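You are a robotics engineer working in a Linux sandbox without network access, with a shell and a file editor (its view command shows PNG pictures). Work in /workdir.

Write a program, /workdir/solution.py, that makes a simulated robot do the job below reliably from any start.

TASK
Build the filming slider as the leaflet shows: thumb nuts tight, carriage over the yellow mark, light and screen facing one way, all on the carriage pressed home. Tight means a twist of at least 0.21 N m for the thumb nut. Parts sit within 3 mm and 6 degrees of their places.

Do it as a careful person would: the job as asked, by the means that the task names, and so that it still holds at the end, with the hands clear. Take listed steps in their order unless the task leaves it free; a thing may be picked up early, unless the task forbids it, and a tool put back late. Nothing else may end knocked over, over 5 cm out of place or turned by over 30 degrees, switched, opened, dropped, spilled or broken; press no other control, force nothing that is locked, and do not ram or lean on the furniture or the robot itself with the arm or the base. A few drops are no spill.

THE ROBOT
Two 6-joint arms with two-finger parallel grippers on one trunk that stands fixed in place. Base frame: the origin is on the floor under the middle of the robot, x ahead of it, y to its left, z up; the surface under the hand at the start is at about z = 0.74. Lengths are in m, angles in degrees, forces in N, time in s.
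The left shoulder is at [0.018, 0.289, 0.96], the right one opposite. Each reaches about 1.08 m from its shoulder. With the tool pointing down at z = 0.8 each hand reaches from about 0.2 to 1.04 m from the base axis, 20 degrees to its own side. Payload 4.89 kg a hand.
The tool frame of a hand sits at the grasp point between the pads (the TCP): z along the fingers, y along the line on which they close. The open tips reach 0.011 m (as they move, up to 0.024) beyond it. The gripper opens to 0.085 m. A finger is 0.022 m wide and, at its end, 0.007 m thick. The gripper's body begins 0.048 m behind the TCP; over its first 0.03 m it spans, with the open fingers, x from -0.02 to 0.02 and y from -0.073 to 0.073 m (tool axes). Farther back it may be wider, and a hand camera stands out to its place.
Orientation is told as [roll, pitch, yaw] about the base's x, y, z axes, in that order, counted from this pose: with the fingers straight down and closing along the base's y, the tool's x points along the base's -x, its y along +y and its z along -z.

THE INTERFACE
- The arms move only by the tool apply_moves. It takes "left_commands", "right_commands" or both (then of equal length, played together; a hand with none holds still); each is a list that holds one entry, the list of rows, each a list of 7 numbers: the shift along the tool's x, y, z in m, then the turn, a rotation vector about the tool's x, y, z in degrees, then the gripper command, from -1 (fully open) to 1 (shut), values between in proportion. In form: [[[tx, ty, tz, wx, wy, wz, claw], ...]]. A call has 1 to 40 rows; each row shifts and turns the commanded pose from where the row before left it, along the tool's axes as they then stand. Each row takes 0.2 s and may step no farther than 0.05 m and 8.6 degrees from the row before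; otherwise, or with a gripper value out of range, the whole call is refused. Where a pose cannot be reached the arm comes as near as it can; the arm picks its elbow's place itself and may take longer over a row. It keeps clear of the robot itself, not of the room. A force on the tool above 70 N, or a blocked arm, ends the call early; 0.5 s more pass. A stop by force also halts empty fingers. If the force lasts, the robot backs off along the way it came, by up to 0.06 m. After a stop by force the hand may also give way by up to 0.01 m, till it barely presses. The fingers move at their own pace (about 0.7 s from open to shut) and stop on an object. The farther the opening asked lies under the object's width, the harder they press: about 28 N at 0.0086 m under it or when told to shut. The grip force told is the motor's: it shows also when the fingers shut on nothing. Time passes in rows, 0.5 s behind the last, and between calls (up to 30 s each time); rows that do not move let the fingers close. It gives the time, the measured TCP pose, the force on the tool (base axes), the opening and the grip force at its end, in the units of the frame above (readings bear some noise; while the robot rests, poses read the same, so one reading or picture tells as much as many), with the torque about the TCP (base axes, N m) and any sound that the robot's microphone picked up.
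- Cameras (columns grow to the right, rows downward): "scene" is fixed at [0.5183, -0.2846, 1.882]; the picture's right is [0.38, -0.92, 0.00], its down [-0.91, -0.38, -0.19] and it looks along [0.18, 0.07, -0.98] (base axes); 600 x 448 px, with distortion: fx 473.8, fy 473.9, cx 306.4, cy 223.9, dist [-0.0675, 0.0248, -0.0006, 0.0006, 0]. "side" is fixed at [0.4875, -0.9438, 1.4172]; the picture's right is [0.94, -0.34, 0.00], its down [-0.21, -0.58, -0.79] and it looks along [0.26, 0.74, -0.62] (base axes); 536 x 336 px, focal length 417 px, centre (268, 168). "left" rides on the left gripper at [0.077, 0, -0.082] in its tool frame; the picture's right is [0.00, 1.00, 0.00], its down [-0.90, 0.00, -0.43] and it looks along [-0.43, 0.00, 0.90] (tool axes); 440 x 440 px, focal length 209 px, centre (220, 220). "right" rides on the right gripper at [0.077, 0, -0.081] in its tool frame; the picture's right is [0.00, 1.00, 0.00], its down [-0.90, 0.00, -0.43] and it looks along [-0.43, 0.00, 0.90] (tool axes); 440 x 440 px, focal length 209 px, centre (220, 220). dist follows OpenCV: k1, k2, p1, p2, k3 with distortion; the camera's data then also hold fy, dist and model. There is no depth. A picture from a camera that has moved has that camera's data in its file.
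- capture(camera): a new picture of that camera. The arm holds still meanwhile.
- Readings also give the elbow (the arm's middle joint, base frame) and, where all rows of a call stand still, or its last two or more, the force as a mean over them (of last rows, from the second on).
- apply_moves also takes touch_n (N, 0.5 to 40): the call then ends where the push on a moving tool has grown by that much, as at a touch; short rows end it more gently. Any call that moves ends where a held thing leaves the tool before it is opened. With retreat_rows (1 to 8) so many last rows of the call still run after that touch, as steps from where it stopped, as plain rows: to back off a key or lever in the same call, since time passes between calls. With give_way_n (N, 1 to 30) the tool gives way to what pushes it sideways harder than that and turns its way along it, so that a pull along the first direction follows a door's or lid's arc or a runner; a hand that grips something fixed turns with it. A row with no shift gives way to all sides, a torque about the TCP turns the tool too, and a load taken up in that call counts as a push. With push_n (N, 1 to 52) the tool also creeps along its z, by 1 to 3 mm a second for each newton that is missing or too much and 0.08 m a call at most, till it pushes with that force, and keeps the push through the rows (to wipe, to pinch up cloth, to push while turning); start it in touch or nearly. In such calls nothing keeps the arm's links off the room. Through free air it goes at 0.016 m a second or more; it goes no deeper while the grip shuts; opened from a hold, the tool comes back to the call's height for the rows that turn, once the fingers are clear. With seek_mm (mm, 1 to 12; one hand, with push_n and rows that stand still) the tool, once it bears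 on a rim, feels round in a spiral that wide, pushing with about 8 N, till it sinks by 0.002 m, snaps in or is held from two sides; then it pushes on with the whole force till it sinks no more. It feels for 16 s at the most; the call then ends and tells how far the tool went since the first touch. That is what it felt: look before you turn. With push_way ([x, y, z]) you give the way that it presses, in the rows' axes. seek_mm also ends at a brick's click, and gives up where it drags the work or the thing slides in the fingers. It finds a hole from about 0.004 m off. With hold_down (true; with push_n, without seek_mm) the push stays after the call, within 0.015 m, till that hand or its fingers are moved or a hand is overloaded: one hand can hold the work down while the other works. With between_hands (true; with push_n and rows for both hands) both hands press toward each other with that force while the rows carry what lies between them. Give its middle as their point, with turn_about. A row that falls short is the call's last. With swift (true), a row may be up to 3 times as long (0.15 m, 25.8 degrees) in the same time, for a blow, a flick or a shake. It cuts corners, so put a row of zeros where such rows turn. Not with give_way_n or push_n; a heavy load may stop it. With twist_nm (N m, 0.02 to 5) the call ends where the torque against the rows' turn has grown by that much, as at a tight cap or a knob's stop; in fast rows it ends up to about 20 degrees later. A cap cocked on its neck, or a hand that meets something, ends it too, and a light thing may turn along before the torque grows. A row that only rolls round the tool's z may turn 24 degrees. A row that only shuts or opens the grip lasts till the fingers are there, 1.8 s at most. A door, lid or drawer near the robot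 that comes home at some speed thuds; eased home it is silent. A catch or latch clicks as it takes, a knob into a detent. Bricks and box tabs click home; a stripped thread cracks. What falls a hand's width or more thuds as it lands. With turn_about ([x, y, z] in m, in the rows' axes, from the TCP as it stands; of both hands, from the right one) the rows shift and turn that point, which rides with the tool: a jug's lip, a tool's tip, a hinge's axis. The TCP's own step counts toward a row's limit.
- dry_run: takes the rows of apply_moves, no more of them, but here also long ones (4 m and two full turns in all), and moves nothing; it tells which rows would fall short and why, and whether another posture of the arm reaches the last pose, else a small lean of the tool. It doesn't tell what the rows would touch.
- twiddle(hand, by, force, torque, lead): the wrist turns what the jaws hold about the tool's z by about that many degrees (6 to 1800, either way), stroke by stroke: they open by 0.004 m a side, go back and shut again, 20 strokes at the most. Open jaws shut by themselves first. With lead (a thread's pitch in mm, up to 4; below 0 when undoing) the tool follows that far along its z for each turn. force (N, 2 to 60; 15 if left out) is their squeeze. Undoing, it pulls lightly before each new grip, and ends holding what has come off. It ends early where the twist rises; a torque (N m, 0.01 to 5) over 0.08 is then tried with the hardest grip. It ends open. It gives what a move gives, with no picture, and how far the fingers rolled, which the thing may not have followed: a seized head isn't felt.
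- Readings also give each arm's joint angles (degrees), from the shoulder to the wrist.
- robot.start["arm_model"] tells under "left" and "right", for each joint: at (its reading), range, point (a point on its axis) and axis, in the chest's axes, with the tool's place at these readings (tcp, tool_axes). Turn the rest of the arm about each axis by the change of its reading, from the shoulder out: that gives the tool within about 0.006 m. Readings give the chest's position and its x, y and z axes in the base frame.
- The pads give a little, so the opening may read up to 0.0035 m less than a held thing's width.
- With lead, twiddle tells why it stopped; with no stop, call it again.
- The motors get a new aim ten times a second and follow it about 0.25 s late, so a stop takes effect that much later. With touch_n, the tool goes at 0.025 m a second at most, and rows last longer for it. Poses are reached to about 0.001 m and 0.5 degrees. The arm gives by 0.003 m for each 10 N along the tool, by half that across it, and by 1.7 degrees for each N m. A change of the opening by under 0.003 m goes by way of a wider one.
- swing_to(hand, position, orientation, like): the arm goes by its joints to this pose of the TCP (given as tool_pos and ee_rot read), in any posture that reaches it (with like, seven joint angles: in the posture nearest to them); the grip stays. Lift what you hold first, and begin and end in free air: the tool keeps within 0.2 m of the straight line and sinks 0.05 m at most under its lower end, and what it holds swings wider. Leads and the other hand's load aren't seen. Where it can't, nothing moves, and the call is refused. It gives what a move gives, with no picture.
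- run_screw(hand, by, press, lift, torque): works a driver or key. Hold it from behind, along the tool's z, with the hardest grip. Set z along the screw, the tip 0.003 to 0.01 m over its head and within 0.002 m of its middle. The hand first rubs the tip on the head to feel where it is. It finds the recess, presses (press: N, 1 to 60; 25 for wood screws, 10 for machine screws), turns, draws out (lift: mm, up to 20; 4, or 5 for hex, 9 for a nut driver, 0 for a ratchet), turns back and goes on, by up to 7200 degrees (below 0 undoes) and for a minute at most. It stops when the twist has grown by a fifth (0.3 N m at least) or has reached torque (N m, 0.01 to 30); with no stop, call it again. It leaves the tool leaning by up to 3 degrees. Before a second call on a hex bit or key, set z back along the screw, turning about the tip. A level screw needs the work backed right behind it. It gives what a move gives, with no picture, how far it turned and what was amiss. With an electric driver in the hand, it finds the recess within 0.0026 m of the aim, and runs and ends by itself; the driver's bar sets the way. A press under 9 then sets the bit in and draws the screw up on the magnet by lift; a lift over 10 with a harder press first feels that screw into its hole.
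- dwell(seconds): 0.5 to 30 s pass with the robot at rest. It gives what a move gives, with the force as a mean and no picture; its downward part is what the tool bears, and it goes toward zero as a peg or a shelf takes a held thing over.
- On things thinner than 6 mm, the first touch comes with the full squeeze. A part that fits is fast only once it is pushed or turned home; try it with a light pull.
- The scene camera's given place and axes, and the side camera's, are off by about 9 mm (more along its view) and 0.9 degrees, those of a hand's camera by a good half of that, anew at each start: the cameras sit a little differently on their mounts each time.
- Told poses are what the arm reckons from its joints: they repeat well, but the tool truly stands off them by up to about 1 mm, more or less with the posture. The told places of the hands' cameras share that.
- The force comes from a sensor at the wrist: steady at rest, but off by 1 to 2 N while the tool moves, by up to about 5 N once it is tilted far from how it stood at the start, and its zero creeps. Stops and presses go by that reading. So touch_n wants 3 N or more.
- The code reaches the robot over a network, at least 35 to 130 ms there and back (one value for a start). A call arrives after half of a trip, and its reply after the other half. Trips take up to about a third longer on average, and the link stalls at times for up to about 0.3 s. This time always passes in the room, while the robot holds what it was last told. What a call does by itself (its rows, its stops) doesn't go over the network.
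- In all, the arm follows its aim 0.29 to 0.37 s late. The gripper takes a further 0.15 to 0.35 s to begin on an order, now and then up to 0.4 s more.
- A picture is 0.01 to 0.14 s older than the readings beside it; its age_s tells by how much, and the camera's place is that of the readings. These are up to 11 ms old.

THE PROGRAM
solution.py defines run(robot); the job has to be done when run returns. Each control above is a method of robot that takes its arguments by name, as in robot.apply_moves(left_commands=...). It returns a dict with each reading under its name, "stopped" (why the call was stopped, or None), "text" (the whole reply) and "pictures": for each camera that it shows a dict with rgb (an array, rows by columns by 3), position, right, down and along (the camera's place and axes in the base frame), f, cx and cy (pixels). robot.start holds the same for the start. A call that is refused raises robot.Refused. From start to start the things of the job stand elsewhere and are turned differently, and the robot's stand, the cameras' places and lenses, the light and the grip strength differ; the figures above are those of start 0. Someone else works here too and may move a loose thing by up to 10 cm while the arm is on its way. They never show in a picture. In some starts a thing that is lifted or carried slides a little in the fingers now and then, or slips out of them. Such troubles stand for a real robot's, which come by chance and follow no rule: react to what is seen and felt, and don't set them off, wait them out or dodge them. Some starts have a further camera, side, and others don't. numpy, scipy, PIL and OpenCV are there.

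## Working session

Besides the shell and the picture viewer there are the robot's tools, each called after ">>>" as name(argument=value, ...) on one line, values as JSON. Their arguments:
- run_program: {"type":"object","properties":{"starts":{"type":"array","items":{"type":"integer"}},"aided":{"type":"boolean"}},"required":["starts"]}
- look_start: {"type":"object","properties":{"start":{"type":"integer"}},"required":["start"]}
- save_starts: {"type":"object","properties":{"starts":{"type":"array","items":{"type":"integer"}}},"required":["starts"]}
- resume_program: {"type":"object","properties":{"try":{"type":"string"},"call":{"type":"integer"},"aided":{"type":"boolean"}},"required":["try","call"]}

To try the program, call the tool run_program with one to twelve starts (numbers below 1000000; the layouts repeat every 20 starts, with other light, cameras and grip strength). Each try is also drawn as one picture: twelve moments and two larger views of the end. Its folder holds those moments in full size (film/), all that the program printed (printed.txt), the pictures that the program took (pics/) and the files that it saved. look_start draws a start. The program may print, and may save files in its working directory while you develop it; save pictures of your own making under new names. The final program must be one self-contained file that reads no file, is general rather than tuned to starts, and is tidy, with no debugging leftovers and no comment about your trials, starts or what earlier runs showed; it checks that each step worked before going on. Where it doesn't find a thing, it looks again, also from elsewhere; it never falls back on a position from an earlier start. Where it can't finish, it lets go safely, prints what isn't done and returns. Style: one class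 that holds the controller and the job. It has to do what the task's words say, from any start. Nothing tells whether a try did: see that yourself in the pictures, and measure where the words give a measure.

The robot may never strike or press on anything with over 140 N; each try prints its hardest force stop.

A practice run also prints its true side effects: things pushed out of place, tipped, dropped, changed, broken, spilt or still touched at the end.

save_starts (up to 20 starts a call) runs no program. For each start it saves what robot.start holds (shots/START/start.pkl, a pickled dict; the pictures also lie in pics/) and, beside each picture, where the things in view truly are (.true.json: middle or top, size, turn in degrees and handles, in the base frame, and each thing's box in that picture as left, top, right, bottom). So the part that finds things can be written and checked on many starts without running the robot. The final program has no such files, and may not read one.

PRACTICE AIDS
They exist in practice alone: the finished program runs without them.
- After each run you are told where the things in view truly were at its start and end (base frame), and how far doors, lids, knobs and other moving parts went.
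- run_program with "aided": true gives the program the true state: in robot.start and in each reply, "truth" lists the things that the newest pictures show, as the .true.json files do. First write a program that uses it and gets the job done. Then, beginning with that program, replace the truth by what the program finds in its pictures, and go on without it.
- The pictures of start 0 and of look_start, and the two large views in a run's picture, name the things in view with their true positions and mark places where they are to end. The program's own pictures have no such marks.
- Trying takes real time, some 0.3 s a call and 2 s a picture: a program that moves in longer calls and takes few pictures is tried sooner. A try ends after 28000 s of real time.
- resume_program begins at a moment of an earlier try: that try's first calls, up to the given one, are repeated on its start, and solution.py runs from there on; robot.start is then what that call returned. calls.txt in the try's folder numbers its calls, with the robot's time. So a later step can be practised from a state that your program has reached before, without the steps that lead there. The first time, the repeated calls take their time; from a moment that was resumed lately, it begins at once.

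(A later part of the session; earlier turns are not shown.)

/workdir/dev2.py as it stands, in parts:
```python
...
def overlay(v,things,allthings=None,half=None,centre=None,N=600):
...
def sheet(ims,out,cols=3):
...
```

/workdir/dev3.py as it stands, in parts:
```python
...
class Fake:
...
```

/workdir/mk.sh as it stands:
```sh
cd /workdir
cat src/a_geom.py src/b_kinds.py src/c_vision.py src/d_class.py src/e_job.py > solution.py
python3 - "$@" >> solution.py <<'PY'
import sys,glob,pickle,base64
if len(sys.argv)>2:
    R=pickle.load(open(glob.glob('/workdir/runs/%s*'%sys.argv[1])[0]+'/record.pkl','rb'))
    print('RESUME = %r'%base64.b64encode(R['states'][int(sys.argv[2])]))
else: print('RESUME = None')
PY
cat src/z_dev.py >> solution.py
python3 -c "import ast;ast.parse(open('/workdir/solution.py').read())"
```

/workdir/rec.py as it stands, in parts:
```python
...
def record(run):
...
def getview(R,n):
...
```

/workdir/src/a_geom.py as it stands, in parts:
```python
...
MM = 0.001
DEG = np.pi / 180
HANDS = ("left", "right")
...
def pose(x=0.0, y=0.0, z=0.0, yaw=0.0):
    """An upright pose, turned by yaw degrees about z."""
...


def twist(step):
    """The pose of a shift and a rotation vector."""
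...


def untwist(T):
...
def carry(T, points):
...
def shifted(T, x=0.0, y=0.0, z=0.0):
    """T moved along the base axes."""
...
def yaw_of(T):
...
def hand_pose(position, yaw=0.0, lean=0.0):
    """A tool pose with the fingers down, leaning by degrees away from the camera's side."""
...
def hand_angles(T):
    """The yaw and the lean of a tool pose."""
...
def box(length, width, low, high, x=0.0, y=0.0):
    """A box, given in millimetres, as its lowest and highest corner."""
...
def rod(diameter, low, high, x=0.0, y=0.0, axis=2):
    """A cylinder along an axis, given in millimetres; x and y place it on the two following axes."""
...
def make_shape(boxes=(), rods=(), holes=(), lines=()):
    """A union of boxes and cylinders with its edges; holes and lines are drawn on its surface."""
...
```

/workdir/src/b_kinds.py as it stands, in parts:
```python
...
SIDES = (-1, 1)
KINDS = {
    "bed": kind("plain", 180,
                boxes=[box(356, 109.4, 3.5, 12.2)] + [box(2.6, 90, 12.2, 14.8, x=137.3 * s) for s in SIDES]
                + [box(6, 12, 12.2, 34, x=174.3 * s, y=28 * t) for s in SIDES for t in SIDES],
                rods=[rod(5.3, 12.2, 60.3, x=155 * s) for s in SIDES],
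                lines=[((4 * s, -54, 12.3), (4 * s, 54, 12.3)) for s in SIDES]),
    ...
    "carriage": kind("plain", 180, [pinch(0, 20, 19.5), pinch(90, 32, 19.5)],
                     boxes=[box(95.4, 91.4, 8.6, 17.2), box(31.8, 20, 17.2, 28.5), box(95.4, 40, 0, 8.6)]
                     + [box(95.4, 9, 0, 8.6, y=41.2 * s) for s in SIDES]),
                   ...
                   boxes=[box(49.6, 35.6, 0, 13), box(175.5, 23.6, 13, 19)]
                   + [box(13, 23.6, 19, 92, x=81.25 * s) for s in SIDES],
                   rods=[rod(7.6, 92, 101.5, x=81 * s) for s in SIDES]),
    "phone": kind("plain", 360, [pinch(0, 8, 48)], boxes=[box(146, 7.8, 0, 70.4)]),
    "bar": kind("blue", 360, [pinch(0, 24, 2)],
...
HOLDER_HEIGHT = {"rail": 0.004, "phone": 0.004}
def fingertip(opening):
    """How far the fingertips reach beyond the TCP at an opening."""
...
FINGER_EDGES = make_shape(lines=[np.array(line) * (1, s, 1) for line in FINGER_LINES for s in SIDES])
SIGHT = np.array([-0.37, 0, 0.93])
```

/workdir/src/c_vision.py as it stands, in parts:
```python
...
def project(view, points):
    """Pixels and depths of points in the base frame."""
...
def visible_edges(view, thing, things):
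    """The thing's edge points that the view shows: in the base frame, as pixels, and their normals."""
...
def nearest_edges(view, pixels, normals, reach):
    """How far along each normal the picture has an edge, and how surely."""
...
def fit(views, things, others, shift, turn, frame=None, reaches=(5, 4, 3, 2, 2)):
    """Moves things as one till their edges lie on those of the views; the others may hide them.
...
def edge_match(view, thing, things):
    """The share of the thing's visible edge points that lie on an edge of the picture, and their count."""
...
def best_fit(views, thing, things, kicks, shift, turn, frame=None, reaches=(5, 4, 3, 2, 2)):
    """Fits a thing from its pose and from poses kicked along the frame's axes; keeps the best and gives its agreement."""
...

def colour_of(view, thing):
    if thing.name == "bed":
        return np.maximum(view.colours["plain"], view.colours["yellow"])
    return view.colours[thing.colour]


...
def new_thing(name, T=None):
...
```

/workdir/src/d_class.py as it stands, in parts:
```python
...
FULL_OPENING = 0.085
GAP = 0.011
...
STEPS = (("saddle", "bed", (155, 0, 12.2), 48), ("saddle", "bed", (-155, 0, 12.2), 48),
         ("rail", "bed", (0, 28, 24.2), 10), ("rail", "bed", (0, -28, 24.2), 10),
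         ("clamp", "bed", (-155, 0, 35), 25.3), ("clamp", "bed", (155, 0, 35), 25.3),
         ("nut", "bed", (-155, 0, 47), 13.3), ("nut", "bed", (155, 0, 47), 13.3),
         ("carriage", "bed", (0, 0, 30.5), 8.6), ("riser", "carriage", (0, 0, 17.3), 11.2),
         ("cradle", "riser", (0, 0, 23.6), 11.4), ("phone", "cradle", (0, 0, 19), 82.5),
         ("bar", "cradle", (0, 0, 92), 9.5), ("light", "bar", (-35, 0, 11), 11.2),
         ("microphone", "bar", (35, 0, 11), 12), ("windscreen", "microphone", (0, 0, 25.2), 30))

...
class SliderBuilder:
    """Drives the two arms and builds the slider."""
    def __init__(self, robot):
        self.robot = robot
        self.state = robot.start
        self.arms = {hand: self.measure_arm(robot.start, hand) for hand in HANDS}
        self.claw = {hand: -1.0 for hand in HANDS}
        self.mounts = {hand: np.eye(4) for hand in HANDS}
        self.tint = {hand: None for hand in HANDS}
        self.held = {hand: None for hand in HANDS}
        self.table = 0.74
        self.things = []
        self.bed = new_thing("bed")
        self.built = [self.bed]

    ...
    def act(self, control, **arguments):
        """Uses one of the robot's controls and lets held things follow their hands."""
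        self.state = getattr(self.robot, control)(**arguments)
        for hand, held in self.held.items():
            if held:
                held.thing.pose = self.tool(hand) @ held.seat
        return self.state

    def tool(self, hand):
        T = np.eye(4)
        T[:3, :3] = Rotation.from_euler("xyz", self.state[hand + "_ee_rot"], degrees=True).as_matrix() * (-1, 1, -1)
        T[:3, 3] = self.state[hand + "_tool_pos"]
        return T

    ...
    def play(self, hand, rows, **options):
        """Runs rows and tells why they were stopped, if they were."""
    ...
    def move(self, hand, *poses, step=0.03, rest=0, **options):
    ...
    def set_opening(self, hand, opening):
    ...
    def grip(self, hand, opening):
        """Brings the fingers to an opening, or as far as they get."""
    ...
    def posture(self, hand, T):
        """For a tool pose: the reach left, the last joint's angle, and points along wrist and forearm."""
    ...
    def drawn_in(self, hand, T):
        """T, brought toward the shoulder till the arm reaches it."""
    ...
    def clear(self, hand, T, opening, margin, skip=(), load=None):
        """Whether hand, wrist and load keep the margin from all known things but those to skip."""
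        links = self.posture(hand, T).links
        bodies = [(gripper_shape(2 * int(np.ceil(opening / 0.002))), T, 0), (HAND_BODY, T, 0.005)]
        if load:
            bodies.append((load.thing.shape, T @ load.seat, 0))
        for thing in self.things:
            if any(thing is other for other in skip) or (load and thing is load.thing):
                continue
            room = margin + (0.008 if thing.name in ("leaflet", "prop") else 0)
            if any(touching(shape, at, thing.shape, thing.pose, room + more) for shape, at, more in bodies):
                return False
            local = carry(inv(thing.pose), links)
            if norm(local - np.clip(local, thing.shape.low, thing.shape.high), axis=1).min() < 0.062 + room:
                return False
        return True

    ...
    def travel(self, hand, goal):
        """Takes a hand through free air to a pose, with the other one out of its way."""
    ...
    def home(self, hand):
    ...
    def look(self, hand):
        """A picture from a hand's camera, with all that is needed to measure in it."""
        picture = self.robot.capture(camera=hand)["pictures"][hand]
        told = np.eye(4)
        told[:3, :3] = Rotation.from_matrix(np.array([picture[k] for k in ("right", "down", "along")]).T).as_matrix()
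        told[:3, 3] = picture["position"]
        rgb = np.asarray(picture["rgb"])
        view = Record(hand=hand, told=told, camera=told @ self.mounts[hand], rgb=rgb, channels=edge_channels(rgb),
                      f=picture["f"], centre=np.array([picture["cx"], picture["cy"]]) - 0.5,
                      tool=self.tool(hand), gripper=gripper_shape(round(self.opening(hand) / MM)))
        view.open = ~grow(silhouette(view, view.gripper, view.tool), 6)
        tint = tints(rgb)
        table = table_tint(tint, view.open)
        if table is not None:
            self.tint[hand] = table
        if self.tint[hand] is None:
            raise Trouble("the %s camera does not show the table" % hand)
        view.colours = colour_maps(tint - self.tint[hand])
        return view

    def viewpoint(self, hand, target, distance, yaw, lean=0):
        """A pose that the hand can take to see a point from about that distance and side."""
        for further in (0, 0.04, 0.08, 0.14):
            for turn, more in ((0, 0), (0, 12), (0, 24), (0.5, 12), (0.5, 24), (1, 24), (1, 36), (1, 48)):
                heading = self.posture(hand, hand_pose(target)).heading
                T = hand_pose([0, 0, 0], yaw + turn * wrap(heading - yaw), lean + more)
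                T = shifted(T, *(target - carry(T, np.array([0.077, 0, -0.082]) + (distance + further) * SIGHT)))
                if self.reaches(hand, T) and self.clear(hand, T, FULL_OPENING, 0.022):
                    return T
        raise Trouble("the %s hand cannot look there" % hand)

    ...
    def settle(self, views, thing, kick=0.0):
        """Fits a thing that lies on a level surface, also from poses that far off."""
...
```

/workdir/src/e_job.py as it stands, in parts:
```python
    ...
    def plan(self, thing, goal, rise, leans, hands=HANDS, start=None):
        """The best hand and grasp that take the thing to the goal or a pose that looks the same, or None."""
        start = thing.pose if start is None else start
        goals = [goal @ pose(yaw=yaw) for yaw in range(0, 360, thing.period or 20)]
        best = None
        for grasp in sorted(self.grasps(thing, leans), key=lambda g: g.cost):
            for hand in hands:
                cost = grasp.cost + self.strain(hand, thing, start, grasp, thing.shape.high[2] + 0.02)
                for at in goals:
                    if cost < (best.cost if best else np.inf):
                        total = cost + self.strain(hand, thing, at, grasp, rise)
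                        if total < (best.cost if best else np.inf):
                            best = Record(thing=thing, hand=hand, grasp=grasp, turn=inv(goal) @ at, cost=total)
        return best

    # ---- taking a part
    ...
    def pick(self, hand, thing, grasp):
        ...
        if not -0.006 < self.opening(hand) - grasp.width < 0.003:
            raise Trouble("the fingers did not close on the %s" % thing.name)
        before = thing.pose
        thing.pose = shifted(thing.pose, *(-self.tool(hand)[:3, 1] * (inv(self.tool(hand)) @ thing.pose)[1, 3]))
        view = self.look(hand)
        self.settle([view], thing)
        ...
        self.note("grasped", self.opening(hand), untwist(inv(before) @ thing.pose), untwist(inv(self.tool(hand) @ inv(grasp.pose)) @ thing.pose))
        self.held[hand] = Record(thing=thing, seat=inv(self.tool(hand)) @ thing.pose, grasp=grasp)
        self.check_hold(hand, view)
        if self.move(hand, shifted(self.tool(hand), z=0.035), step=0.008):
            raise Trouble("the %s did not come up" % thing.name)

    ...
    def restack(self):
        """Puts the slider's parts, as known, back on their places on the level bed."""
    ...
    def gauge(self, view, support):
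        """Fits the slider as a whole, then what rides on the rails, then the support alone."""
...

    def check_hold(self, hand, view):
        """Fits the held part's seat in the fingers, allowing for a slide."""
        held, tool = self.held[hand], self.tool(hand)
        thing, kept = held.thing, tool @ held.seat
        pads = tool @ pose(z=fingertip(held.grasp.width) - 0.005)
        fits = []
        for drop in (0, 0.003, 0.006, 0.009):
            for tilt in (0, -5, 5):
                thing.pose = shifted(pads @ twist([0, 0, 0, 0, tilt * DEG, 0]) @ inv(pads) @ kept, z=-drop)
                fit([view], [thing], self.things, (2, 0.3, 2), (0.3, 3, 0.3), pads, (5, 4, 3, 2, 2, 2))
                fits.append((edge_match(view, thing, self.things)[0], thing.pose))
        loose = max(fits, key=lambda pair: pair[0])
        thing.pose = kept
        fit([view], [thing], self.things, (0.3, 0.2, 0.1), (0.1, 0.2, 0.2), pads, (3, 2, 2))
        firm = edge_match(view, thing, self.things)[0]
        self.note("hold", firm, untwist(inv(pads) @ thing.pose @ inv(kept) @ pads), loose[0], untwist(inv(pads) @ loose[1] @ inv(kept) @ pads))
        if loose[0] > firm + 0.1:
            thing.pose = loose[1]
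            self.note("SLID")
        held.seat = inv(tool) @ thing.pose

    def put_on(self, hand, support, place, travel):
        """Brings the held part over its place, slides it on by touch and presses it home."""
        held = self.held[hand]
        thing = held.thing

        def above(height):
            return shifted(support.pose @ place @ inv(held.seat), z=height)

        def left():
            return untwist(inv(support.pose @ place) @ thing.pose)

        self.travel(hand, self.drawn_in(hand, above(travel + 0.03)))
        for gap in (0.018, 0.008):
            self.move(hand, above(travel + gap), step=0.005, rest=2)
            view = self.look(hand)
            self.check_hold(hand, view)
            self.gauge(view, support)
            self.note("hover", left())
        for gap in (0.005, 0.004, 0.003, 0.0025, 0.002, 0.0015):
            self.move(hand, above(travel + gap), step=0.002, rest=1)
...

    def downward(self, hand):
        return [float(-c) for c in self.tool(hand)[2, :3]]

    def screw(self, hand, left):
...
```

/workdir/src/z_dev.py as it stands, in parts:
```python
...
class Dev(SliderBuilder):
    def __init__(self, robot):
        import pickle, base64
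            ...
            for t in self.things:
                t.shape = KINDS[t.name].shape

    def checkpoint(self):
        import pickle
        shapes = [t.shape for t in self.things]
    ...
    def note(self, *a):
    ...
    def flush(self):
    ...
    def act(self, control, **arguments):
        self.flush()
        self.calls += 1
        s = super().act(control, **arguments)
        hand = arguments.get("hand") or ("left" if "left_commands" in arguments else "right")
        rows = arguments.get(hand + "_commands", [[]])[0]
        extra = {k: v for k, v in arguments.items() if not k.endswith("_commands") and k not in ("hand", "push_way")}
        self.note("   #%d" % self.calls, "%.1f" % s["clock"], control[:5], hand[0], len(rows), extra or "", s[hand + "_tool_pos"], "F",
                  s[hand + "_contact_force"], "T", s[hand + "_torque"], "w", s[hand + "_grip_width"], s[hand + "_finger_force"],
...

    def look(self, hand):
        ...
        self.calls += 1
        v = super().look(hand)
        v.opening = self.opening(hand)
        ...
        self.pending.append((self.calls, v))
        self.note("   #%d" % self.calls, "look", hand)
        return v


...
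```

```bash
cd /workdir && cat > t15.py <<'EOF'
exec(open('/workdir/dev3.py').read())
np.set_printoptions(suppress=True,precision=1,linewidth=170)
for n in range(20):
    b=SliderBuilder(Fake(n)); s=b.state; out=[]
    for hand in HANDS:
        p=s['pictures'][hand]; T=b.tool(hand)
        out+=[carry(inv(T),p['position'])*1000, np.array(p['along'])@T[:3,:3]*100,round(p['f'])]
    print(n,*out)
EOF
python3 t15.py; python3 t13.py 011_start2 carriage riser cradle phone bar light
```

```text
0 [ 77.3  -0.5 -80.9] [-43.1  -0.   90.2] 209 [ 76.1   0.  -82.1] [-43.1  -0.   90.3] 209
1 [ 77.    0.4 -80.9] [-42.9   0.   90.3] 209 [ 77.6  -0.5 -82.3] [-42.9  -0.1  90.3] 209
2 [ 77.    0.2 -81.4] [-43.   -0.   90.3] 209 [ 76.7  -0.8 -81.9] [-43.1  -0.1  90.3] 209
3 [ 77.1   0.3 -80.8] [-43.   -0.1  90.3] 209 [ 77.1  -0.6 -82. ] [-43.1  -0.2  90.3] 209
4 [ 77.3   0.5 -80.9] [-43.2  -0.   90.2] 209 [ 77.2  -0.9 -82.3] [-43.2   0.   90.2] 209
5 [ 76.9  -0.1 -80.8] [-43.    0.   90.3] 209 [ 76.2   0.1 -82.1] [-43.    0.1  90.3] 209
6 [ 77.   -0.5 -80.7] [-43.1   0.1  90.3] 209 [ 76.1   0.3 -82. ] [-43.1   0.1  90.3] 209
7 [ 77.1   0.6 -81.2] [-43.    0.1  90.3] 209 [ 77.   -0.2 -82.3] [-43.    0.1  90.3] 209
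8 [ 77.2   0.5 -81. ] [-43.    0.   90.3] 209 [ 77.3  -0.9 -82.1] [-43.    0.1  90.3] 209
9 [ 76.5   0.5 -80.8] [-42.9   0.   90.4] 209 [ 77.8   0.3 -81.8] [-42.9   0.   90.3] 209
10 [ 76.8  -0.4 -80.6] [-42.9   0.1  90.3] 209 [ 76.2   0.7 -82.3] [-42.9   0.1  90.3] 209
11 [ 76.9   0.4 -80.6] [-42.9  -0.1  90.3] 209 [ 77.3  -1.2 -82.3] [-43.   -0.1  90.3] 209
12 [ 76.5   0.3 -81.1] [-42.9  -0.1  90.3] 209 [ 77.6   0.7 -82.3] [-42.9  -0.1  90.3] 209
13 [ 76.7   0.1 -81. ] [-43.1  -0.1  90.2] 209 [ 77.5   0.9 -82.4] [-43.1  -0.1  90.2] 209
14 [ 77.1  -0.2 -80.9] [-43.1  -0.   90.3] 209 [ 76.3   0.2 -81.7] [-43.1   0.1  90.2] 209
15 [ 76.8  -0.5 -81. ] [-43.   -0.1  90.3] 209 [ 76.    0.2 -82.2] [-43.   -0.1  90.3] 209
16 [ 76.5  -0.2 -79.8] [-43.   -0.   90.3] 209 [ 76.9  -0.1 -81.6] [-42.9  -0.1  90.3] 209
17 [ 76.8   0.3 -80.9] [-43.    0.1  90.3] 209 [ 77.8  -0.2 -82. ] [-43.    0.   90.3] 209
18 [ 77.3  -0.2 -80.8] [-43.2  -0.   90.2] 209 [ 76.   -0.5 -81.9] [-43.1  -0.1  90.2] 209
19 [ 76.6  -0.5 -81. ] [-42.9  -0.1  90.3] 209 [ 76.    0.4 -82.1] [-42.9  -0.1  90.3] 209
```

View /workdir/v/r.png

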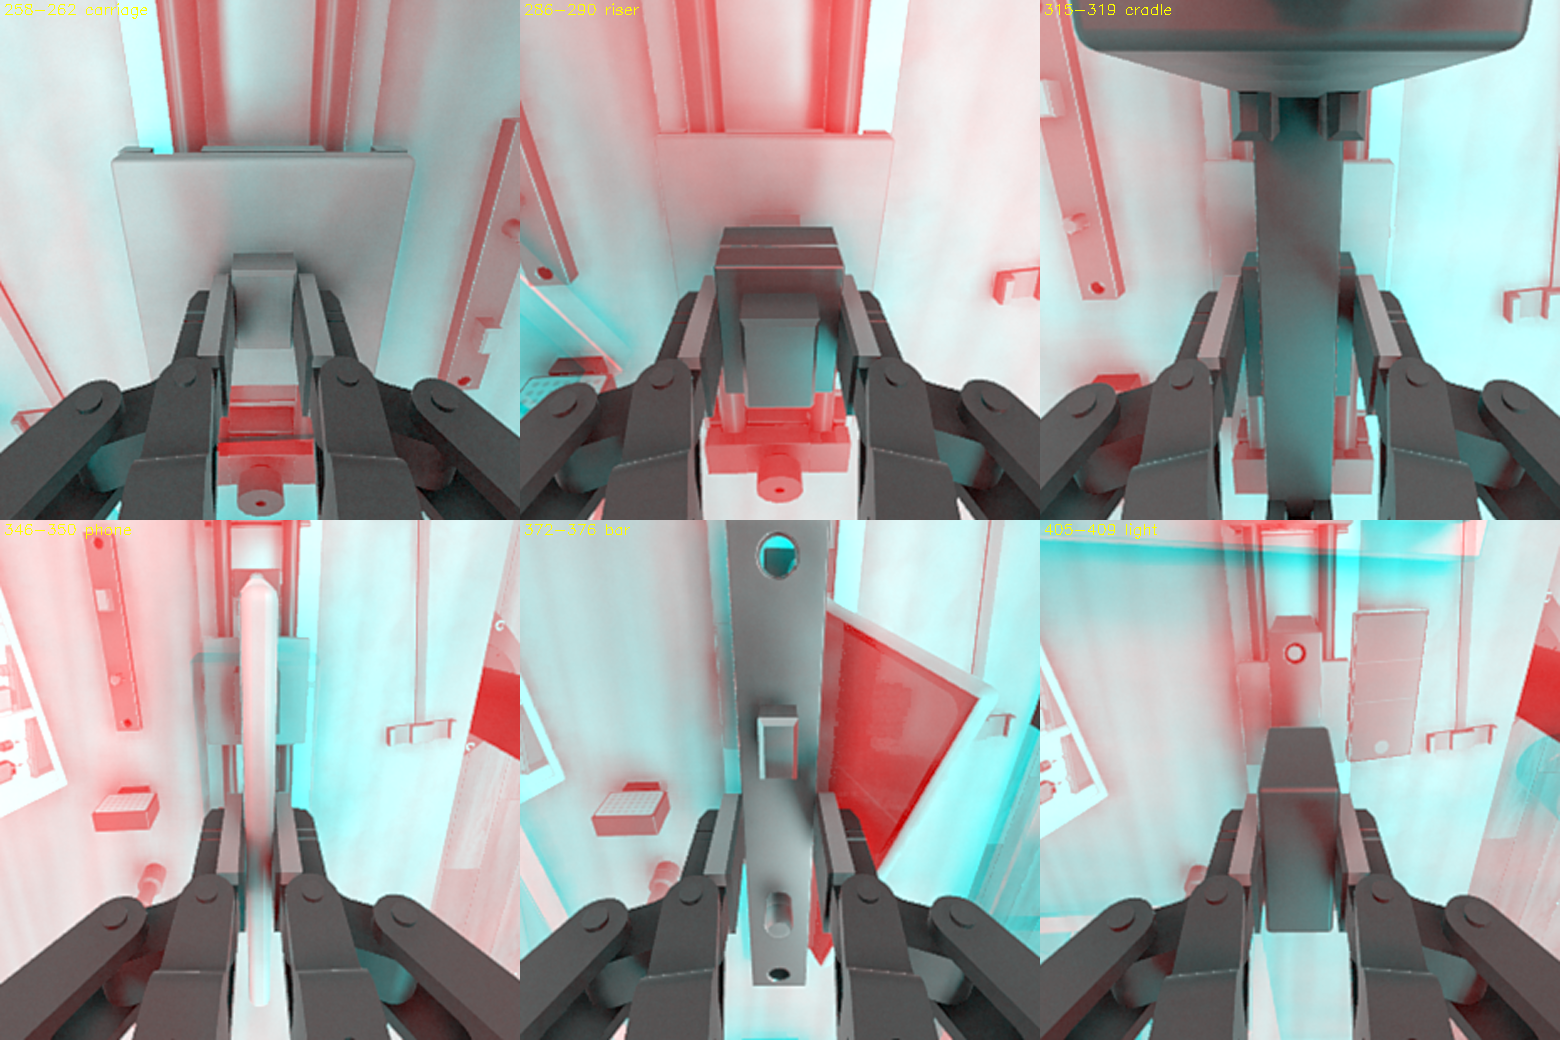

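```bash
cd /workdir && cat > t16.py <<'EOF'
exec(open('/workdir/dev3.py').read())
np.set_printoptions(suppress=True,precision=3,linewidth=170)
b=SliderBuilder(Fake(2)); print(b.arms['right'])
for z in (0.7932,0.7689):
    T=hand_pose([0.7228,-0.1894,z],91.84)
    print(b.posture('right',T).links[[0,2,5,7,12]])
print(b.state['arm_model']['right'])
EOF
python3 t16.py; ls runs/011_start2/film; sed -n '369,373p' runs/011_start2/calls.txt | cut -c1-200
```

```text
namespace(shoulder=array([ 0.06, -0.42,  0.96]), upper=np.float64(0.4249658477732666), fore=np.float64(0.39190190051723583), offset=np.float64(0.13400226000000004), wrist=np.float64(0.10004226944593564), hand=np.float64(0.24210600005760946))
[[ 0.723 -0.189  1.035]
 [ 0.624 -0.204  1.035]
 [ 0.643 -0.336  1.035]
 [ 0.592 -0.344  1.076]
 [ 0.339 -0.38   1.279]]
[[ 0.723 -0.189  1.011]
 [ 0.624 -0.204  1.011]
 [ 0.643 -0.336  1.011]
 [ 0.594 -0.343  1.054]
 [ 0.35  -0.378  1.268]]
{'at': [-36.25, -4.77, 0.0, 109.12, 104.46, 89.96, -36.2], 'range': [[-170.0, 170.0], [-95.0, 112.0], [0.0, 0.0], [2.0, 164.0], [-66.0, 273.0], [-170.0, 170.0], [-175.0, 175.0]], 'point': [[0.06, -0.42, 0.0], [0.1416, -0.3087, 0.0], [0.1416, -0.3087, 0.0], [0.0357, -0.3935, 0.4235], [0.3419, -0.618, 0.3264], [0.417, -0.5156, 0.3264], [0.4979, -0.5748, 0.2266]], 'axis': [[0.0, 0.0, 1.0], [0.5913, 0.8064, 0.0], [0.0, 0.0, 0.0], [0.5913, 0.8064, 0.0], [-0.5913, -0.8064, 0.0], [-0.8064, 0.5913, -0.002], [0.0021, -0.0006, -1.0]], 'slides': [False, False, False, False, False, False, False], 'tcp': [0.4982, -0.5749, 0.0845], 'tool_axes': [[-1.0, 0.0009, -0.0021], [0.0009, 1.0, -0.0006], [0.0021, -0.0006, -1.0]]}
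00_0s.png
01_25s.png
02_52s.png
03_120s.png
04_152s.png
05_200s.png
06_254s.png
07_318s.png
08_503s.png
09_755s.png
10_931s.png
11_1140s.png
369 958.9 s apply_moves
370 959.8 s apply_moves
371 961.6 s apply_moves
372 961.6 s capture
373 963.8 s apply_moves
```

```bash
cd /workdir && cat > t17.py <<'EOF'
exec(open('/workdir/rec.py').read().split("if __name__")[0])
R=record('011_start2')
def lips(x0,x1,y0,y1,z1): return [box(x1-x0,y1-y0,19,z1,x=s*(x0+x1)/2,y=t*(y0+y1)/2) for s in SIDES for t in SIDES]
sh=make_shape(boxes=[box(49.6, 35.6, 0, 13), box(175.5, 23.6, 13, 19)]+[box(13, 23.6, 19, 92, x=81.25 * s) for s in SIDES]+lips(*eval(sys.argv[1])),rods=[rod(7.6, 92, 101.5, x=81 * s) for s in SIDES])
ims=[]
for n,c,h in ((136,None,0),(310,None,0),(315,None,0)):
    v,things=getview(R,n); t=[t for t in things if t.name=='cradle'][0]; t.shape=sh
    fit([v],[t],things,(2,2,0),(0,0,2))
    for s in SIDES:
        p,d=project(v,carry(t.pose,[0.072*s,0,0.042]))
        ims.append(overlay(v,[t],things,half=0.028*v.f/d,centre=p,N=500))
sheet(ims,'v/r.png',3)
EOF
python3 t17.py 68.5,74.75,4.5,10,49
```

```text
(no output)
```

View /workdir/v/r.png

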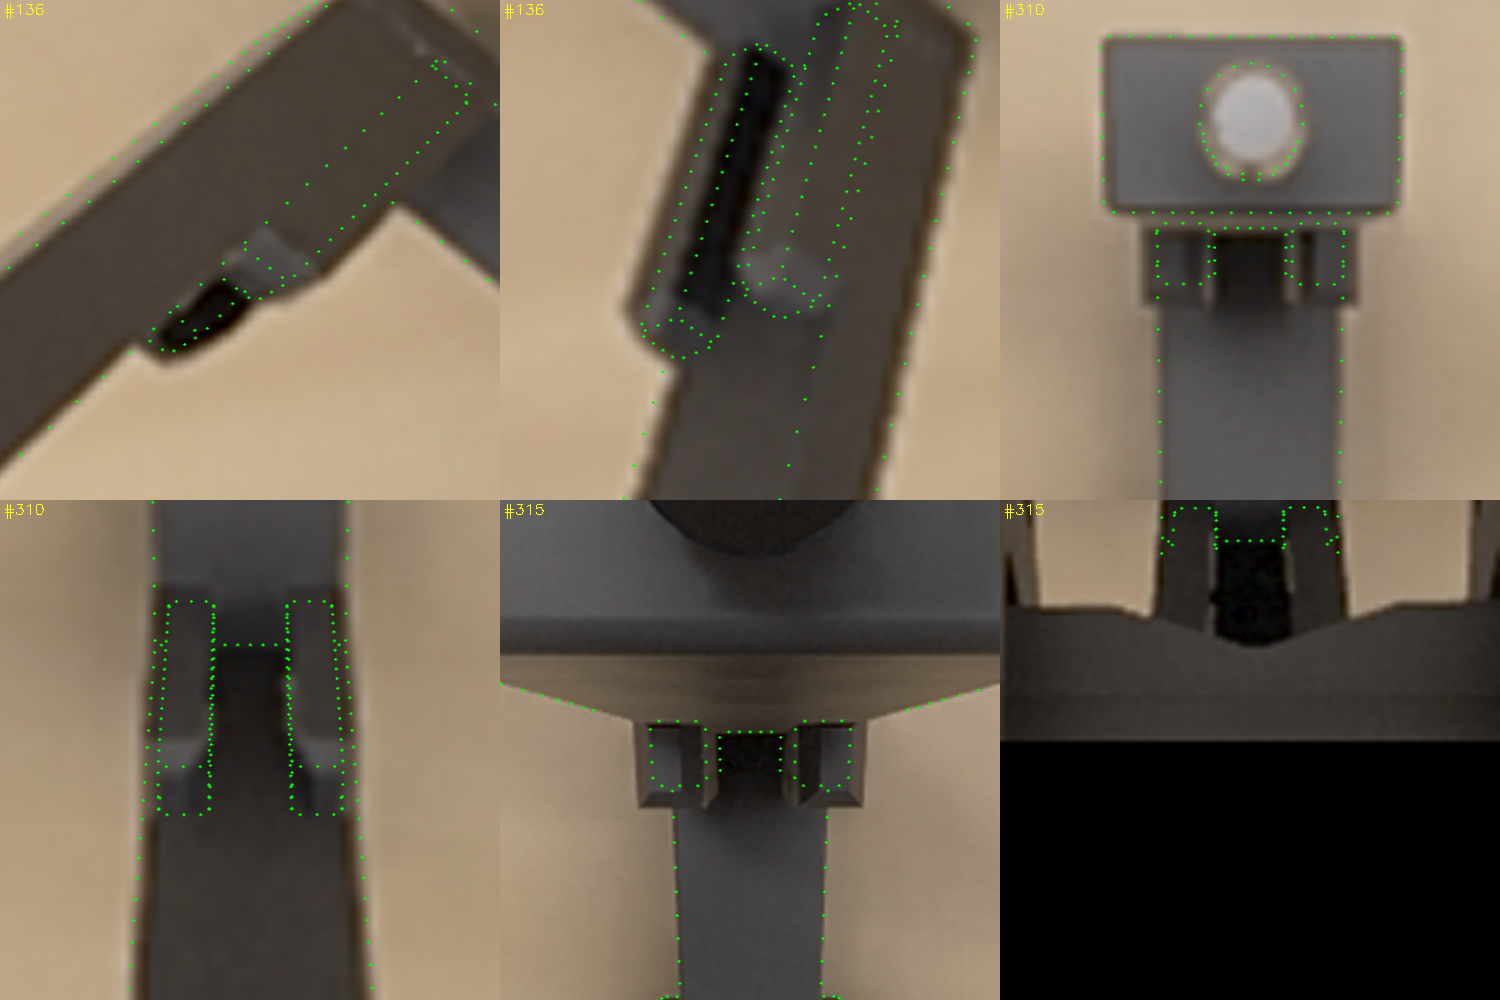

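```bash
cd /workdir && cat > t18.py <<'EOF'
exec(open('/workdir/rec.py').read().split("if __name__")[0])
R=record('011_start2')
ims=[]
for n in (22,337,339,341,346):
    v,things=getview(R,n)
    if n<30: things=getview(R,32)[1]
    t=[t for t in things if t.name=='phone'][0]
    ims.append(overlay(v,[t],things,N=500))
v,things=getview(R,376)
ims.append(overlay(v,[new_thing('nut',pose(z=9))],things,half=90,centre=np.array([280,220]),N=500))
sheet(ims,'v/r.png',3)
EOF
python3 t18.py
```

```text
(no output)
```

View /workdir/v/r.png

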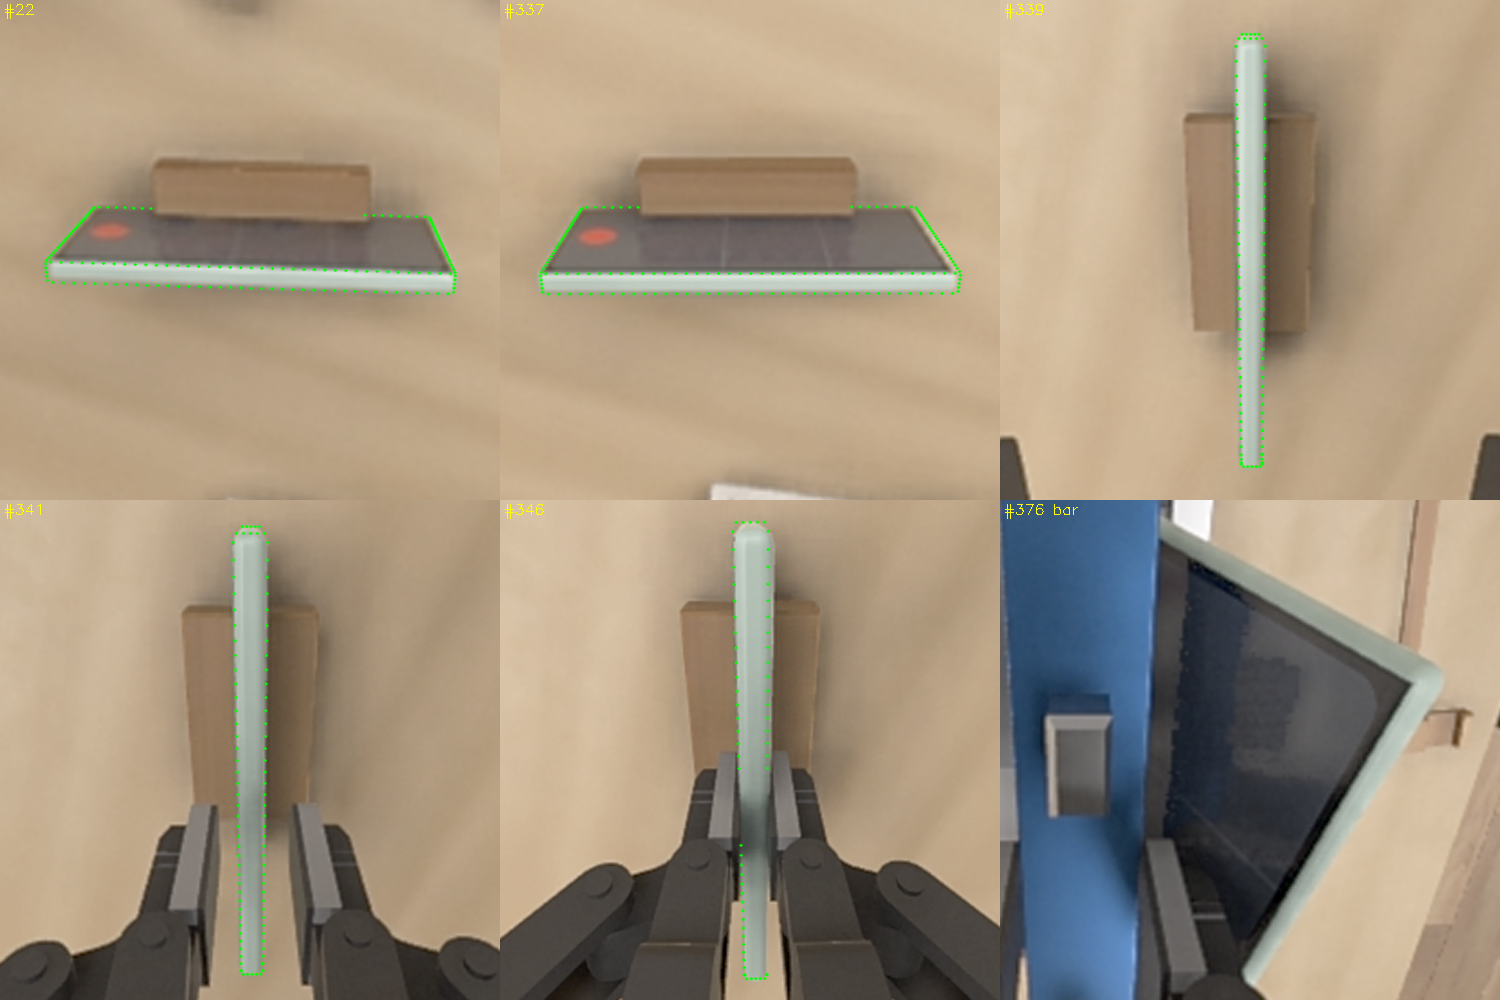

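```bash
cd /workdir && python3 - <<'EOF'
p='src/b_kinds.py'; s=open(p).read()
s=s.replace('''                   + [box(13, 23.6, 19, 92, x=81.25 * s) for s in SIDES],
''','''                   + [box(13, 23.6, 19, 92, x=81.25 * s) for s in SIDES]
                   + [box(8.25, 7.3, 19, 46.5, x=70.625 * s, y=8.15 * t) for s in SIDES for t in SIDES],
''')
s=s.replace('''boxes=[box(95.4, 91.4, 8.6, 17.2), box(31.8, 20, 17.2, 28.5), box(95.4, 40, 0, 8.6)]''','''boxes=[box(95.4, 91.4, 8.6, 17.5), box(31.8, 20, 17.5, 28.8), box(95.4, 40, 0, 8.6)]''')
s=s.replace('''SIGHT = np''','''CAMERA_AT = np.array([0.0769, 0, -0.0815])
SIGHT = np''')
open(p,'w').write(s)

p='src/c_vision.py'; s=open(p).read()
s=s.replace('''def colour_of(view, thing):''','''def traced(view, thing, things):
    """A shape that consists of the thing's edges just where the view shows them."""
    points, pixels, normals = visible_edges(view, thing, things)
    offset, sure = nearest_edges(view, pixels, normals, 3)
    across = view.camera[:3, :2]
    points = points + (normals * (offset * project(view, points)[1] / view.f)[:, None]) @ across.T
    shape = Record(**{**vars(thing.shape), "boxes": [], "rods": []})
    shape.points = carry(inv(thing.pose), points[sure > 0.5])
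    shape.tangents = (normals[sure > 0.5, ::-1] * (1, -1)) @ across.T @ thing.pose[:3, :3]
    return shape


def colour_of(view, thing):''')
open(p,'w').write(s)

p='src/d_class.py'; s=open(p).read()
s=s.replace('''("carriage", "bed", (0, 0, 30.5), 8.6), ("riser", "carriage", (0, 0, 17.3), 11.2),
         ("cradle", "riser", (0, 0, 23.6), 11.4)''','''("carriage", "bed", (0, 0, 30.6), 8.6), ("riser", "carriage", (0, 0, 17.9), 11.2),
         ("cradle", "riser", (0, 0, 24.1), 11.4)''')
s=s.replace('''("windscreen", "microphone", (0, 0, 25.2), 30))''','''("windscreen", "microphone", (0, 0, 26), 29))''')
s=s.replace('''        self.state = robot.start
''','''        self.state = dict(robot.start)
        self.sounds = []
        self.trim = {hand: np.zeros(3) for hand in HANDS}
''')
s=s.replace('''        """Uses one of the robot's controls and lets held things follow their hands."""
        self.state = getattr(self.robot, control)(**arguments)
        for hand, held in self.held.items():
            if held:
                held.thing.pose = self.tool(hand) @ held.seat
        return self.state
''','''        """Uses one of the robot's controls and keeps its readings."""
        reply = getattr(self.robot, control)(**arguments)
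        self.state.update(reply)
        self.sounds += str(reply.get("heard", "")).replace(",", " ").split()
        self.follow()
        return reply

    def follow(self):
        """Lets held things follow their hands."""
        for hand, held in self.held.items():
            if held:
                held.thing.pose = self.tool(hand) @ held.seat
''')
s=s.replace('''        T[:3, 3] = self.state[hand + "_tool_pos"]''','''        T[:3, 3] = self.state[hand + "_tool_pos"] + self.trim[hand]''')
s=s.replace('''self.robot.capture(camera=hand)["pictures"][hand]''','''self.act("capture", camera=hand)["pictures"][hand]''')
s=s.replace('''        rgb = np.asarray(picture["rgb"])
''','''        self.trim[hand] = self.trim[hand] + told[:3, 3] - carry(self.tool(hand), CAMERA_AT)
        self.follow()
        rgb = np.asarray(picture["rgb"])
''')
s=s.replace("np.array([0.077, 0, -0.082]) + (distance","CAMERA_AT + (distance")
s=s.replace("< 0.062 + room","< 0.068 + room")
open(p,'w').write(s)

p='src/e_job.py'; s=open(p).read()
a=s.index("    def check_hold"); b=s.index("    def downward")
s=s[:a]+'''    def check_hold(self, hand, view):
        """Finds how far the held part has slid in the fingers since it was taken."""
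        held, tool = self.held[hand], self.tool(hand)
        others = [thing for thing in self.things if thing is not held.thing]
        trace = Record(shape=held.trace, pose=tool @ held.seat)
        pads = tool @ pose(z=fingertip(held.grasp.width) - 0.005)
        still = best_fit([view], trace, others, [], (0.1, 0.1, 0.05), 0.1, pads, (2, 2))
        kept = trace.pose
        kicks = [np.r_[x * MM, 0, z * MM, 0, tilt * DEG, 0] for z in (2, 5, 8) for x, tilt in ((0, 0), (-3, 0), (3, 0), (0, -4), (0, 4))]
        slid = best_fit([view], trace, others, kicks, (1.5, 0.3, 3), (0.3, 1.5, 0.3), pads, (4, 3, 2, 2, 2))
        self.note("hold", still, untwist(inv(pads) @ kept @ inv(held.seat) @ inv(tool) @ pads), slid, untwist(inv(pads) @ trace.pose @ inv(held.seat) @ inv(tool) @ pads))
        if slid > still + 0.08:
            kept = trace.pose
            self.note("SLID")
        held.seat = inv(tool) @ kept
        self.follow()

    def put_on(self, hand, support, place, travel):
        """Brings the held part over its place, slides it on by touch and presses it home."""
        held = self.held[hand]
        thing = held.thing

        def above(height):
            return shifted(support.pose @ place @ inv(held.seat), z=height)

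        def left():
            return untwist(inv(support.pose @ place) @ thing.pose)

        self.travel(hand, self.drawn_in(hand, above(travel + 0.03)))
        for gap in (0.018, 0.008):
            self.move(hand, above(travel + gap), step=0.005, rest=2)
            view = self.look(hand)
            self.check_hold(hand, view)
            self.gauge(view, support)
            self.note("hover", left())
        for gap in (0.005, 0.004, 0.003, 0.002):
            step = untwist(inv(self.tool(hand)) @ above(travel + gap))
            gain = 1 if norm(left()[:2]) > 0.0015 else 0.6
            self.move(hand, self.tool(hand) @ twist(step * (gain, gain, 1, 0.6, 0.6, 0.6)), step=0.002, rest=1)
            self.note("near", left())
            if norm(left()[:2]) < 0.0004:
                break
        self.sounds = []
        if travel > 0.02:
            self.sink(hand, left()[2] - 0.008, 0.002, 4)
            self.note("down1", left())
        self.sink(hand, left()[2] + 0.004, 0.0006, 4)
        self.note("down", left(), self.sounds)
        if left()[2] > travel - 0.002 and thing.name != "nut":
            self.play(hand, self.still(hand, 6), push_n=8, push_way=self.downward(hand))
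            self.note("nudged", left())
        if left()[2] > travel - 0.002 and thing.name != "nut":
            self.play(hand, self.still(hand, 5), push_n=10, seek_mm=3, push_way=self.downward(hand))
            self.note("seek", left())
        if thing.name == "nut":
            self.screw(hand, left)
        else:
            for force in (7, 11, 16, 22):
                if left()[2] < 0.0015 and (support is self.bed or "snap" in self.sounds):
                    break
                self.sink(hand, left()[2] + 0.012, 0.0006, force)
                self.note("pressed", force, left(), self.sounds)
        self.held[hand] = None
        thing.support, thing.place = support, place.copy()
        self.built.append(thing)
        self.grip(hand, held.grasp.width + GAP)
        self.move(hand, shifted(self.tool(hand), z=thing.shape.high[2] + 0.012), step=0.01)
        self.set_opening(hand, FULL_OPENING)
        self.travel(hand, self.drawn_in(hand, shifted(self.tool(hand), z=0.04)))
        view = self.look(hand)
        self.gauge(view, support)
        fit([view], [thing], self.things, 2, 2, thing.pose)
        self.note("placed", thing.name, left(), edge_match(view, thing, self.things), self.sounds)
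        self.restack()

    def sink(self, hand, depth, step, force):
        """Lowers the hand till it pushes with the force."""
        return self.move(hand, shifted(self.tool(hand), z=-depth), step=step, touch_n=force)

'''+s[b:]
s=s.replace('''grasp=grasp)
        self.check_hold(hand, view)
''','''grasp=grasp,
                                 trace=traced(view, thing, self.things))
''')
open(p,'w').write(s)

p='src/z_dev.py'; s=open(p).read()
s=s.replace('''        s = super().act(control, **arguments)
''','''        s = super().act(control, **arguments)
        if control == "capture":
            self.note("   #%d" % self.calls, "look", arguments["camera"], s.get("heard", ""), "" if self.calls > 3 else list(s))
            return s
''')
s=s.replace('''        self.flush()
        self.calls += 1
        v = super().look(hand)''','''        v = super().look(hand)''')
s=s.replace('''        self.note("   #%d" % self.calls, "look", hand)
''','')
s=s.replace('''                t.shape = KINDS[t.name].shape
''','''                t.shape = KINDS[t.name].shape
            for t, step in zip(self.built[1:], STEPS):
                t.place[2, 3] = step[2][2] * MM
''')
open(p,'w').write(s)
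EOF
sh mk.sh 011_start2 335
cat > t19.py <<'EOF'
exec(open('/workdir/rec.py').read().split("if __name__")[0])
for run in sys.argv[1:]:
    R=record(run); ns=sorted(R['by'])
    b=SliderBuilder(Fake(2)); b.note=lambda *a: print('   ',*[np.round(np.r_[x[:3]*1000,x[3:]/DEG],1) if isinstance(x,np.ndarray) else round(x,2) if isinstance(x,float) else x for x in a])
    for a,c in zip(ns,ns[1:]):
        name=R['by'][c]['held']
        if name and not R['by'][a]['held']:
            va,ta=getview(R,a); vb,tb=getview(R,c)
            for v in (va,vb): 
                old=v.tool; v.tool=shifted(v.tool,*(v.told[:3,3]-carry(v.tool,CAMERA_AT)))
            t=min([t for t in ta if t.name==name],key=lambda t:norm(t.pose[:2,3]-va.tool[:2,3]))
            t.pose=shifted(t.pose,z=0.74+HOLDER_HEIGHT.get(name,0)-t.pose[2,3]); t.pose=pose(*t.pose[:3,3],yaw_of(t.pose)); b.things=ta; b.settle([va],t)
            b.held={'left':None,'right':None}
            b.held[va.hand]=Record(thing=t,seat=inv(va.tool)@t.pose,trace=traced(va,t,ta),grasp=Record(width=va.opening))
            b.things=[t]; b.tool=lambda h: vb.tool
            print(run,name,len(b.held[va.hand].trace.points),end=' '); b.check_hold(va.hand,vb)
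EOF
python3 t19.py 009_start3 011_start2
```

```text
009_start3 saddle 197     hold 0.47 [ 0. -0.  0.  0. -0. -0.] 0.92 [ 0.  -0.2  2.2 -0.   0.4  0. ]
    SLID
009_start3 saddle 181     hold 0.92 [ 0.1 -0.1  0.  -0.   0.  -0. ] 0.93 [ 0.1 -0.3  0.3  0.  -0.1  0. ]
009_start3 rail 93     hold 0.83 [ 0. -0. -0.  0.  0.  0.] 0.85 [ 3.  -0.   0.1  0.  -0.1  0. ]
009_start3 rail 88     hold 0.74 [ 0. -0. -0.  0.  0.  0.] 0.76 [ 0.  -0.1 -0.3  0.   0.1  0.1]
009_start3 clamp 124     hold 0.36 [ 0. -0.  0.  0. -0. -0.] 0.96 [ 0.1 -0.1  2.2 -0.   0.2 -0.1]
    SLID
009_start3 clamp 101     hold 0.92 [-0. -0. -0. -0. -0. -0.] 0.93 [-0.1 -0.1 -0.   0.  -0.1 -0. ]
009_start3 nut 15     hold 0.69 [-0. -0. -0.  0. -0. -0.] 0.7 [-0.1 -0.  -0.1 -0.   0.  -0. ]
009_start3 nut 34     hold 0.81 [0. 0. 0. 0. 0. 0.] 0.81 [-0.1  0.   0.2  0.   0.   0. ]
011_start2 saddle 218     hold 0.95 [-0.   0.1 -0.   0.  -0.   0. ] 0.95 [ 0.   0.1 -0.  -0.  -0.   0. ]
011_start2 saddle 210     hold 0.97 [-0.1 -0.  -0.  -0.  -0.   0. ] 0.97 [-0.1 -0.1 -0.1  0.  -0.1  0. ]
011_start2 rail 95     hold 0.79 [ 0. -0. -0. -0.  0.  0.] 0.87 [ 3.   0.1  2.  -0.  -0.7  0.2]
    SLID
011_start2 rail 95     hold 0.81 [ 0.   0.  -0.   0.   0.   0.1] 0.91 [-0.   0.1  1.7 -0.  -0.3  0.2]
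    SLID
011_start2 clamp 126     hold 0.95 [ 0. -0.  0.  0. -0.  0.] 0.95 [ 0.1 -0.  -0.1  0.   0.1  0. ]
011_start2 clamp 126     hold 0.95 [ 0.  -0.1  0.  -0.   0.  -0. ] 0.95 [ 0.  -0.1  0.  -0.   0.1 -0. ]
011_start2 nut 35     hold 0.86 [-0.  0. -0.  0. -0. -0.] 0.87 [-0.2  0.  -0.1  0.   0.  -0. ]
011_start2 nut 45     hold 0.89 [-0. -0.  0.  0.  0. -0.] 0.89 [-0.1 -0.1  0.1  0.   0.  -0. ]
011_start2 carriage 169     hold 0.94 [-0.1 -0.1 -0.   0.  -0.  -0. ] 0.95 [-0.2 -0.1 -0.   0.1 -0.2 -0.1]
011_start2 riser 151     hold 0.86 [ 0.   0.1  0.   0.  -0.   0. ] 0.91 [ 0.1  0.2 -0.   0.  -0.7  0.1]
011_start2 cradle 148     hold 0.83 [ 0.   0.1  0.   0.  -0.   0. ] 0.82 [ 0.1  0.1  0.  -0.   0.   0. ]
011_start2 phone 53     hold 0.74 [ 0. -0. -0. -0.  0.  0.] 0.89 [ 0.4 -0.   2.4 -0.   4.9 -0.1]
    SLID
011_start2 bar 240     hold 0.92 [-0.  0.  0.  0. -0.  0.] 0.92 [-0.1  0.1  0.  -0.  -0.   0. ]
011_start2 light 97     hold 0.83 [-0.  0. -0.  0. -0.  0.] 0.83 [ 0.   0.1 -0.  -0.  -0.1  0.1]
011_start2 microphone 57     hold 0.79 [ 0.  0.  0. -0.  0. -0.] 0.8 [ 0.1  0.  -0.1 -0.   0.1 -0. ]
011_start2 windscreen 59     hold 0.88 [-0.  0. -0. -0.  0. -0.] 0.87 [-0.   0.1 -0.1  0.   0.2 -0. ]
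```

```bash
cd /workdir && python3 - <<'EOF'
p='src/e_job.py'; s=open(p).read()
a=s.index("    def check_hold"); b=s.index("    def put_on")
s=s[:a]+'''    def check_hold(self, hand, view):
        """Finds whether the held part sits as it was taken, has sunk in the fingers, or has also turned."""
        held, tool = self.held[hand], self.tool(hand)
        others = [thing for thing in self.things if thing is not held.thing]
        pads = hand_pose(carry(tool, [0, 0, fingertip(held.grasp.width) - 0.005]), hand_angles(tool)[0])
        sunk = [np.r_[0, 0, z * MM, 0, 0, 0] for z in (2, 4, 6, 9)]
        turned = [np.r_[x * MM, 0, z * MM, 0, tilt * DEG, 0] for z in (0, 3, 6)
                  for x, tilt in ((-3, 0), (3, 0), (0, -4), (0, 4), (0, -10), (0, 10))]
        best = (-1, None)
        for kicks, shift, turn, doubt in (([], 0.1, 0.1, 0), (sunk, (0.15, 0.15, 3), 0.15, 0.12),
                                          (turned, (2, 0.3, 3), (0.3, 3, 0.3), 0.25)):
            trace = Record(shape=held.trace, pose=tool @ held.seat)
            score = best_fit([view], trace, others, kicks, shift, turn, pads, (3, 3, 2, 2))
            self.note("hold", score, untwist(inv(pads) @ trace.pose @ inv(held.seat) @ inv(tool) @ pads))
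            if score - doubt > best[0]:
                best = (score - doubt, trace.pose)
                if doubt:
                    self.note("SLID", doubt)
            if score > 0.8:
                break
        held.seat = inv(tool) @ best[1]
        self.follow()

'''+s[b:]
open(p,'w').write(s)
EOF
python3 t19.py 009_start3 011_start2 | grep -B3 -A1 "SLID\|phone"; sh mk.sh 011_start2 335
```

```text
009_start3 saddle 197     hold 0.47 [ 0. -0.  0.  0. -0. -0.]
    hold 0.92 [-0.  -0.1  2.2 -0.   0.1 -0. ]
    SLID 0.12
009_start3 saddle 181     hold 0.93 [ 0.1 -0.1  0.1 -0.   0.  -0. ]
--
    hold 0.79 [ 0.  -0.1  0.2  0.   1.   0.1]
009_start3 clamp 124     hold 0.36 [ 0. -0.  0.  0. -0. -0.]
    hold 0.96 [-0.  -0.1  2.3 -0.   0.  -0. ]
    SLID 0.12
009_start3 clamp 101     hold 0.92 [-0. -0. -0. -0. -0. -0.]
--
011_start2 carriage 169     hold 0.94 [-0.1 -0.1 -0.   0.  -0.  -0. ]
011_start2 riser 151     hold 0.86 [ 0.   0.1  0.   0.  -0.   0. ]
011_start2 cradle 148     hold 0.83 [ 0.   0.1  0.   0.  -0.   0. ]
011_start2 phone 53     hold 0.75 [-0. -0. -0. -0.  0.  0.]
    hold 0.76 [-0.  -0.1 -1.4 -0.   0.  -0. ]
    hold 0.88 [ 0.3 -0.   1.8 -0.   5.4 -0.1]
011_start2 bar 240     hold 0.92 [-0.   0.1  0.   0.  -0.   0. ]
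011_start2 light 97     hold 0.83 [-0.  0. -0.  0. -0.  0.]
011_start2 microphone 57     hold 0.79 [ 0.  0.  0. -0.  0. -0.]
    hold 0.78 [ 0.  0.  0. -0.  0.  0.]
```

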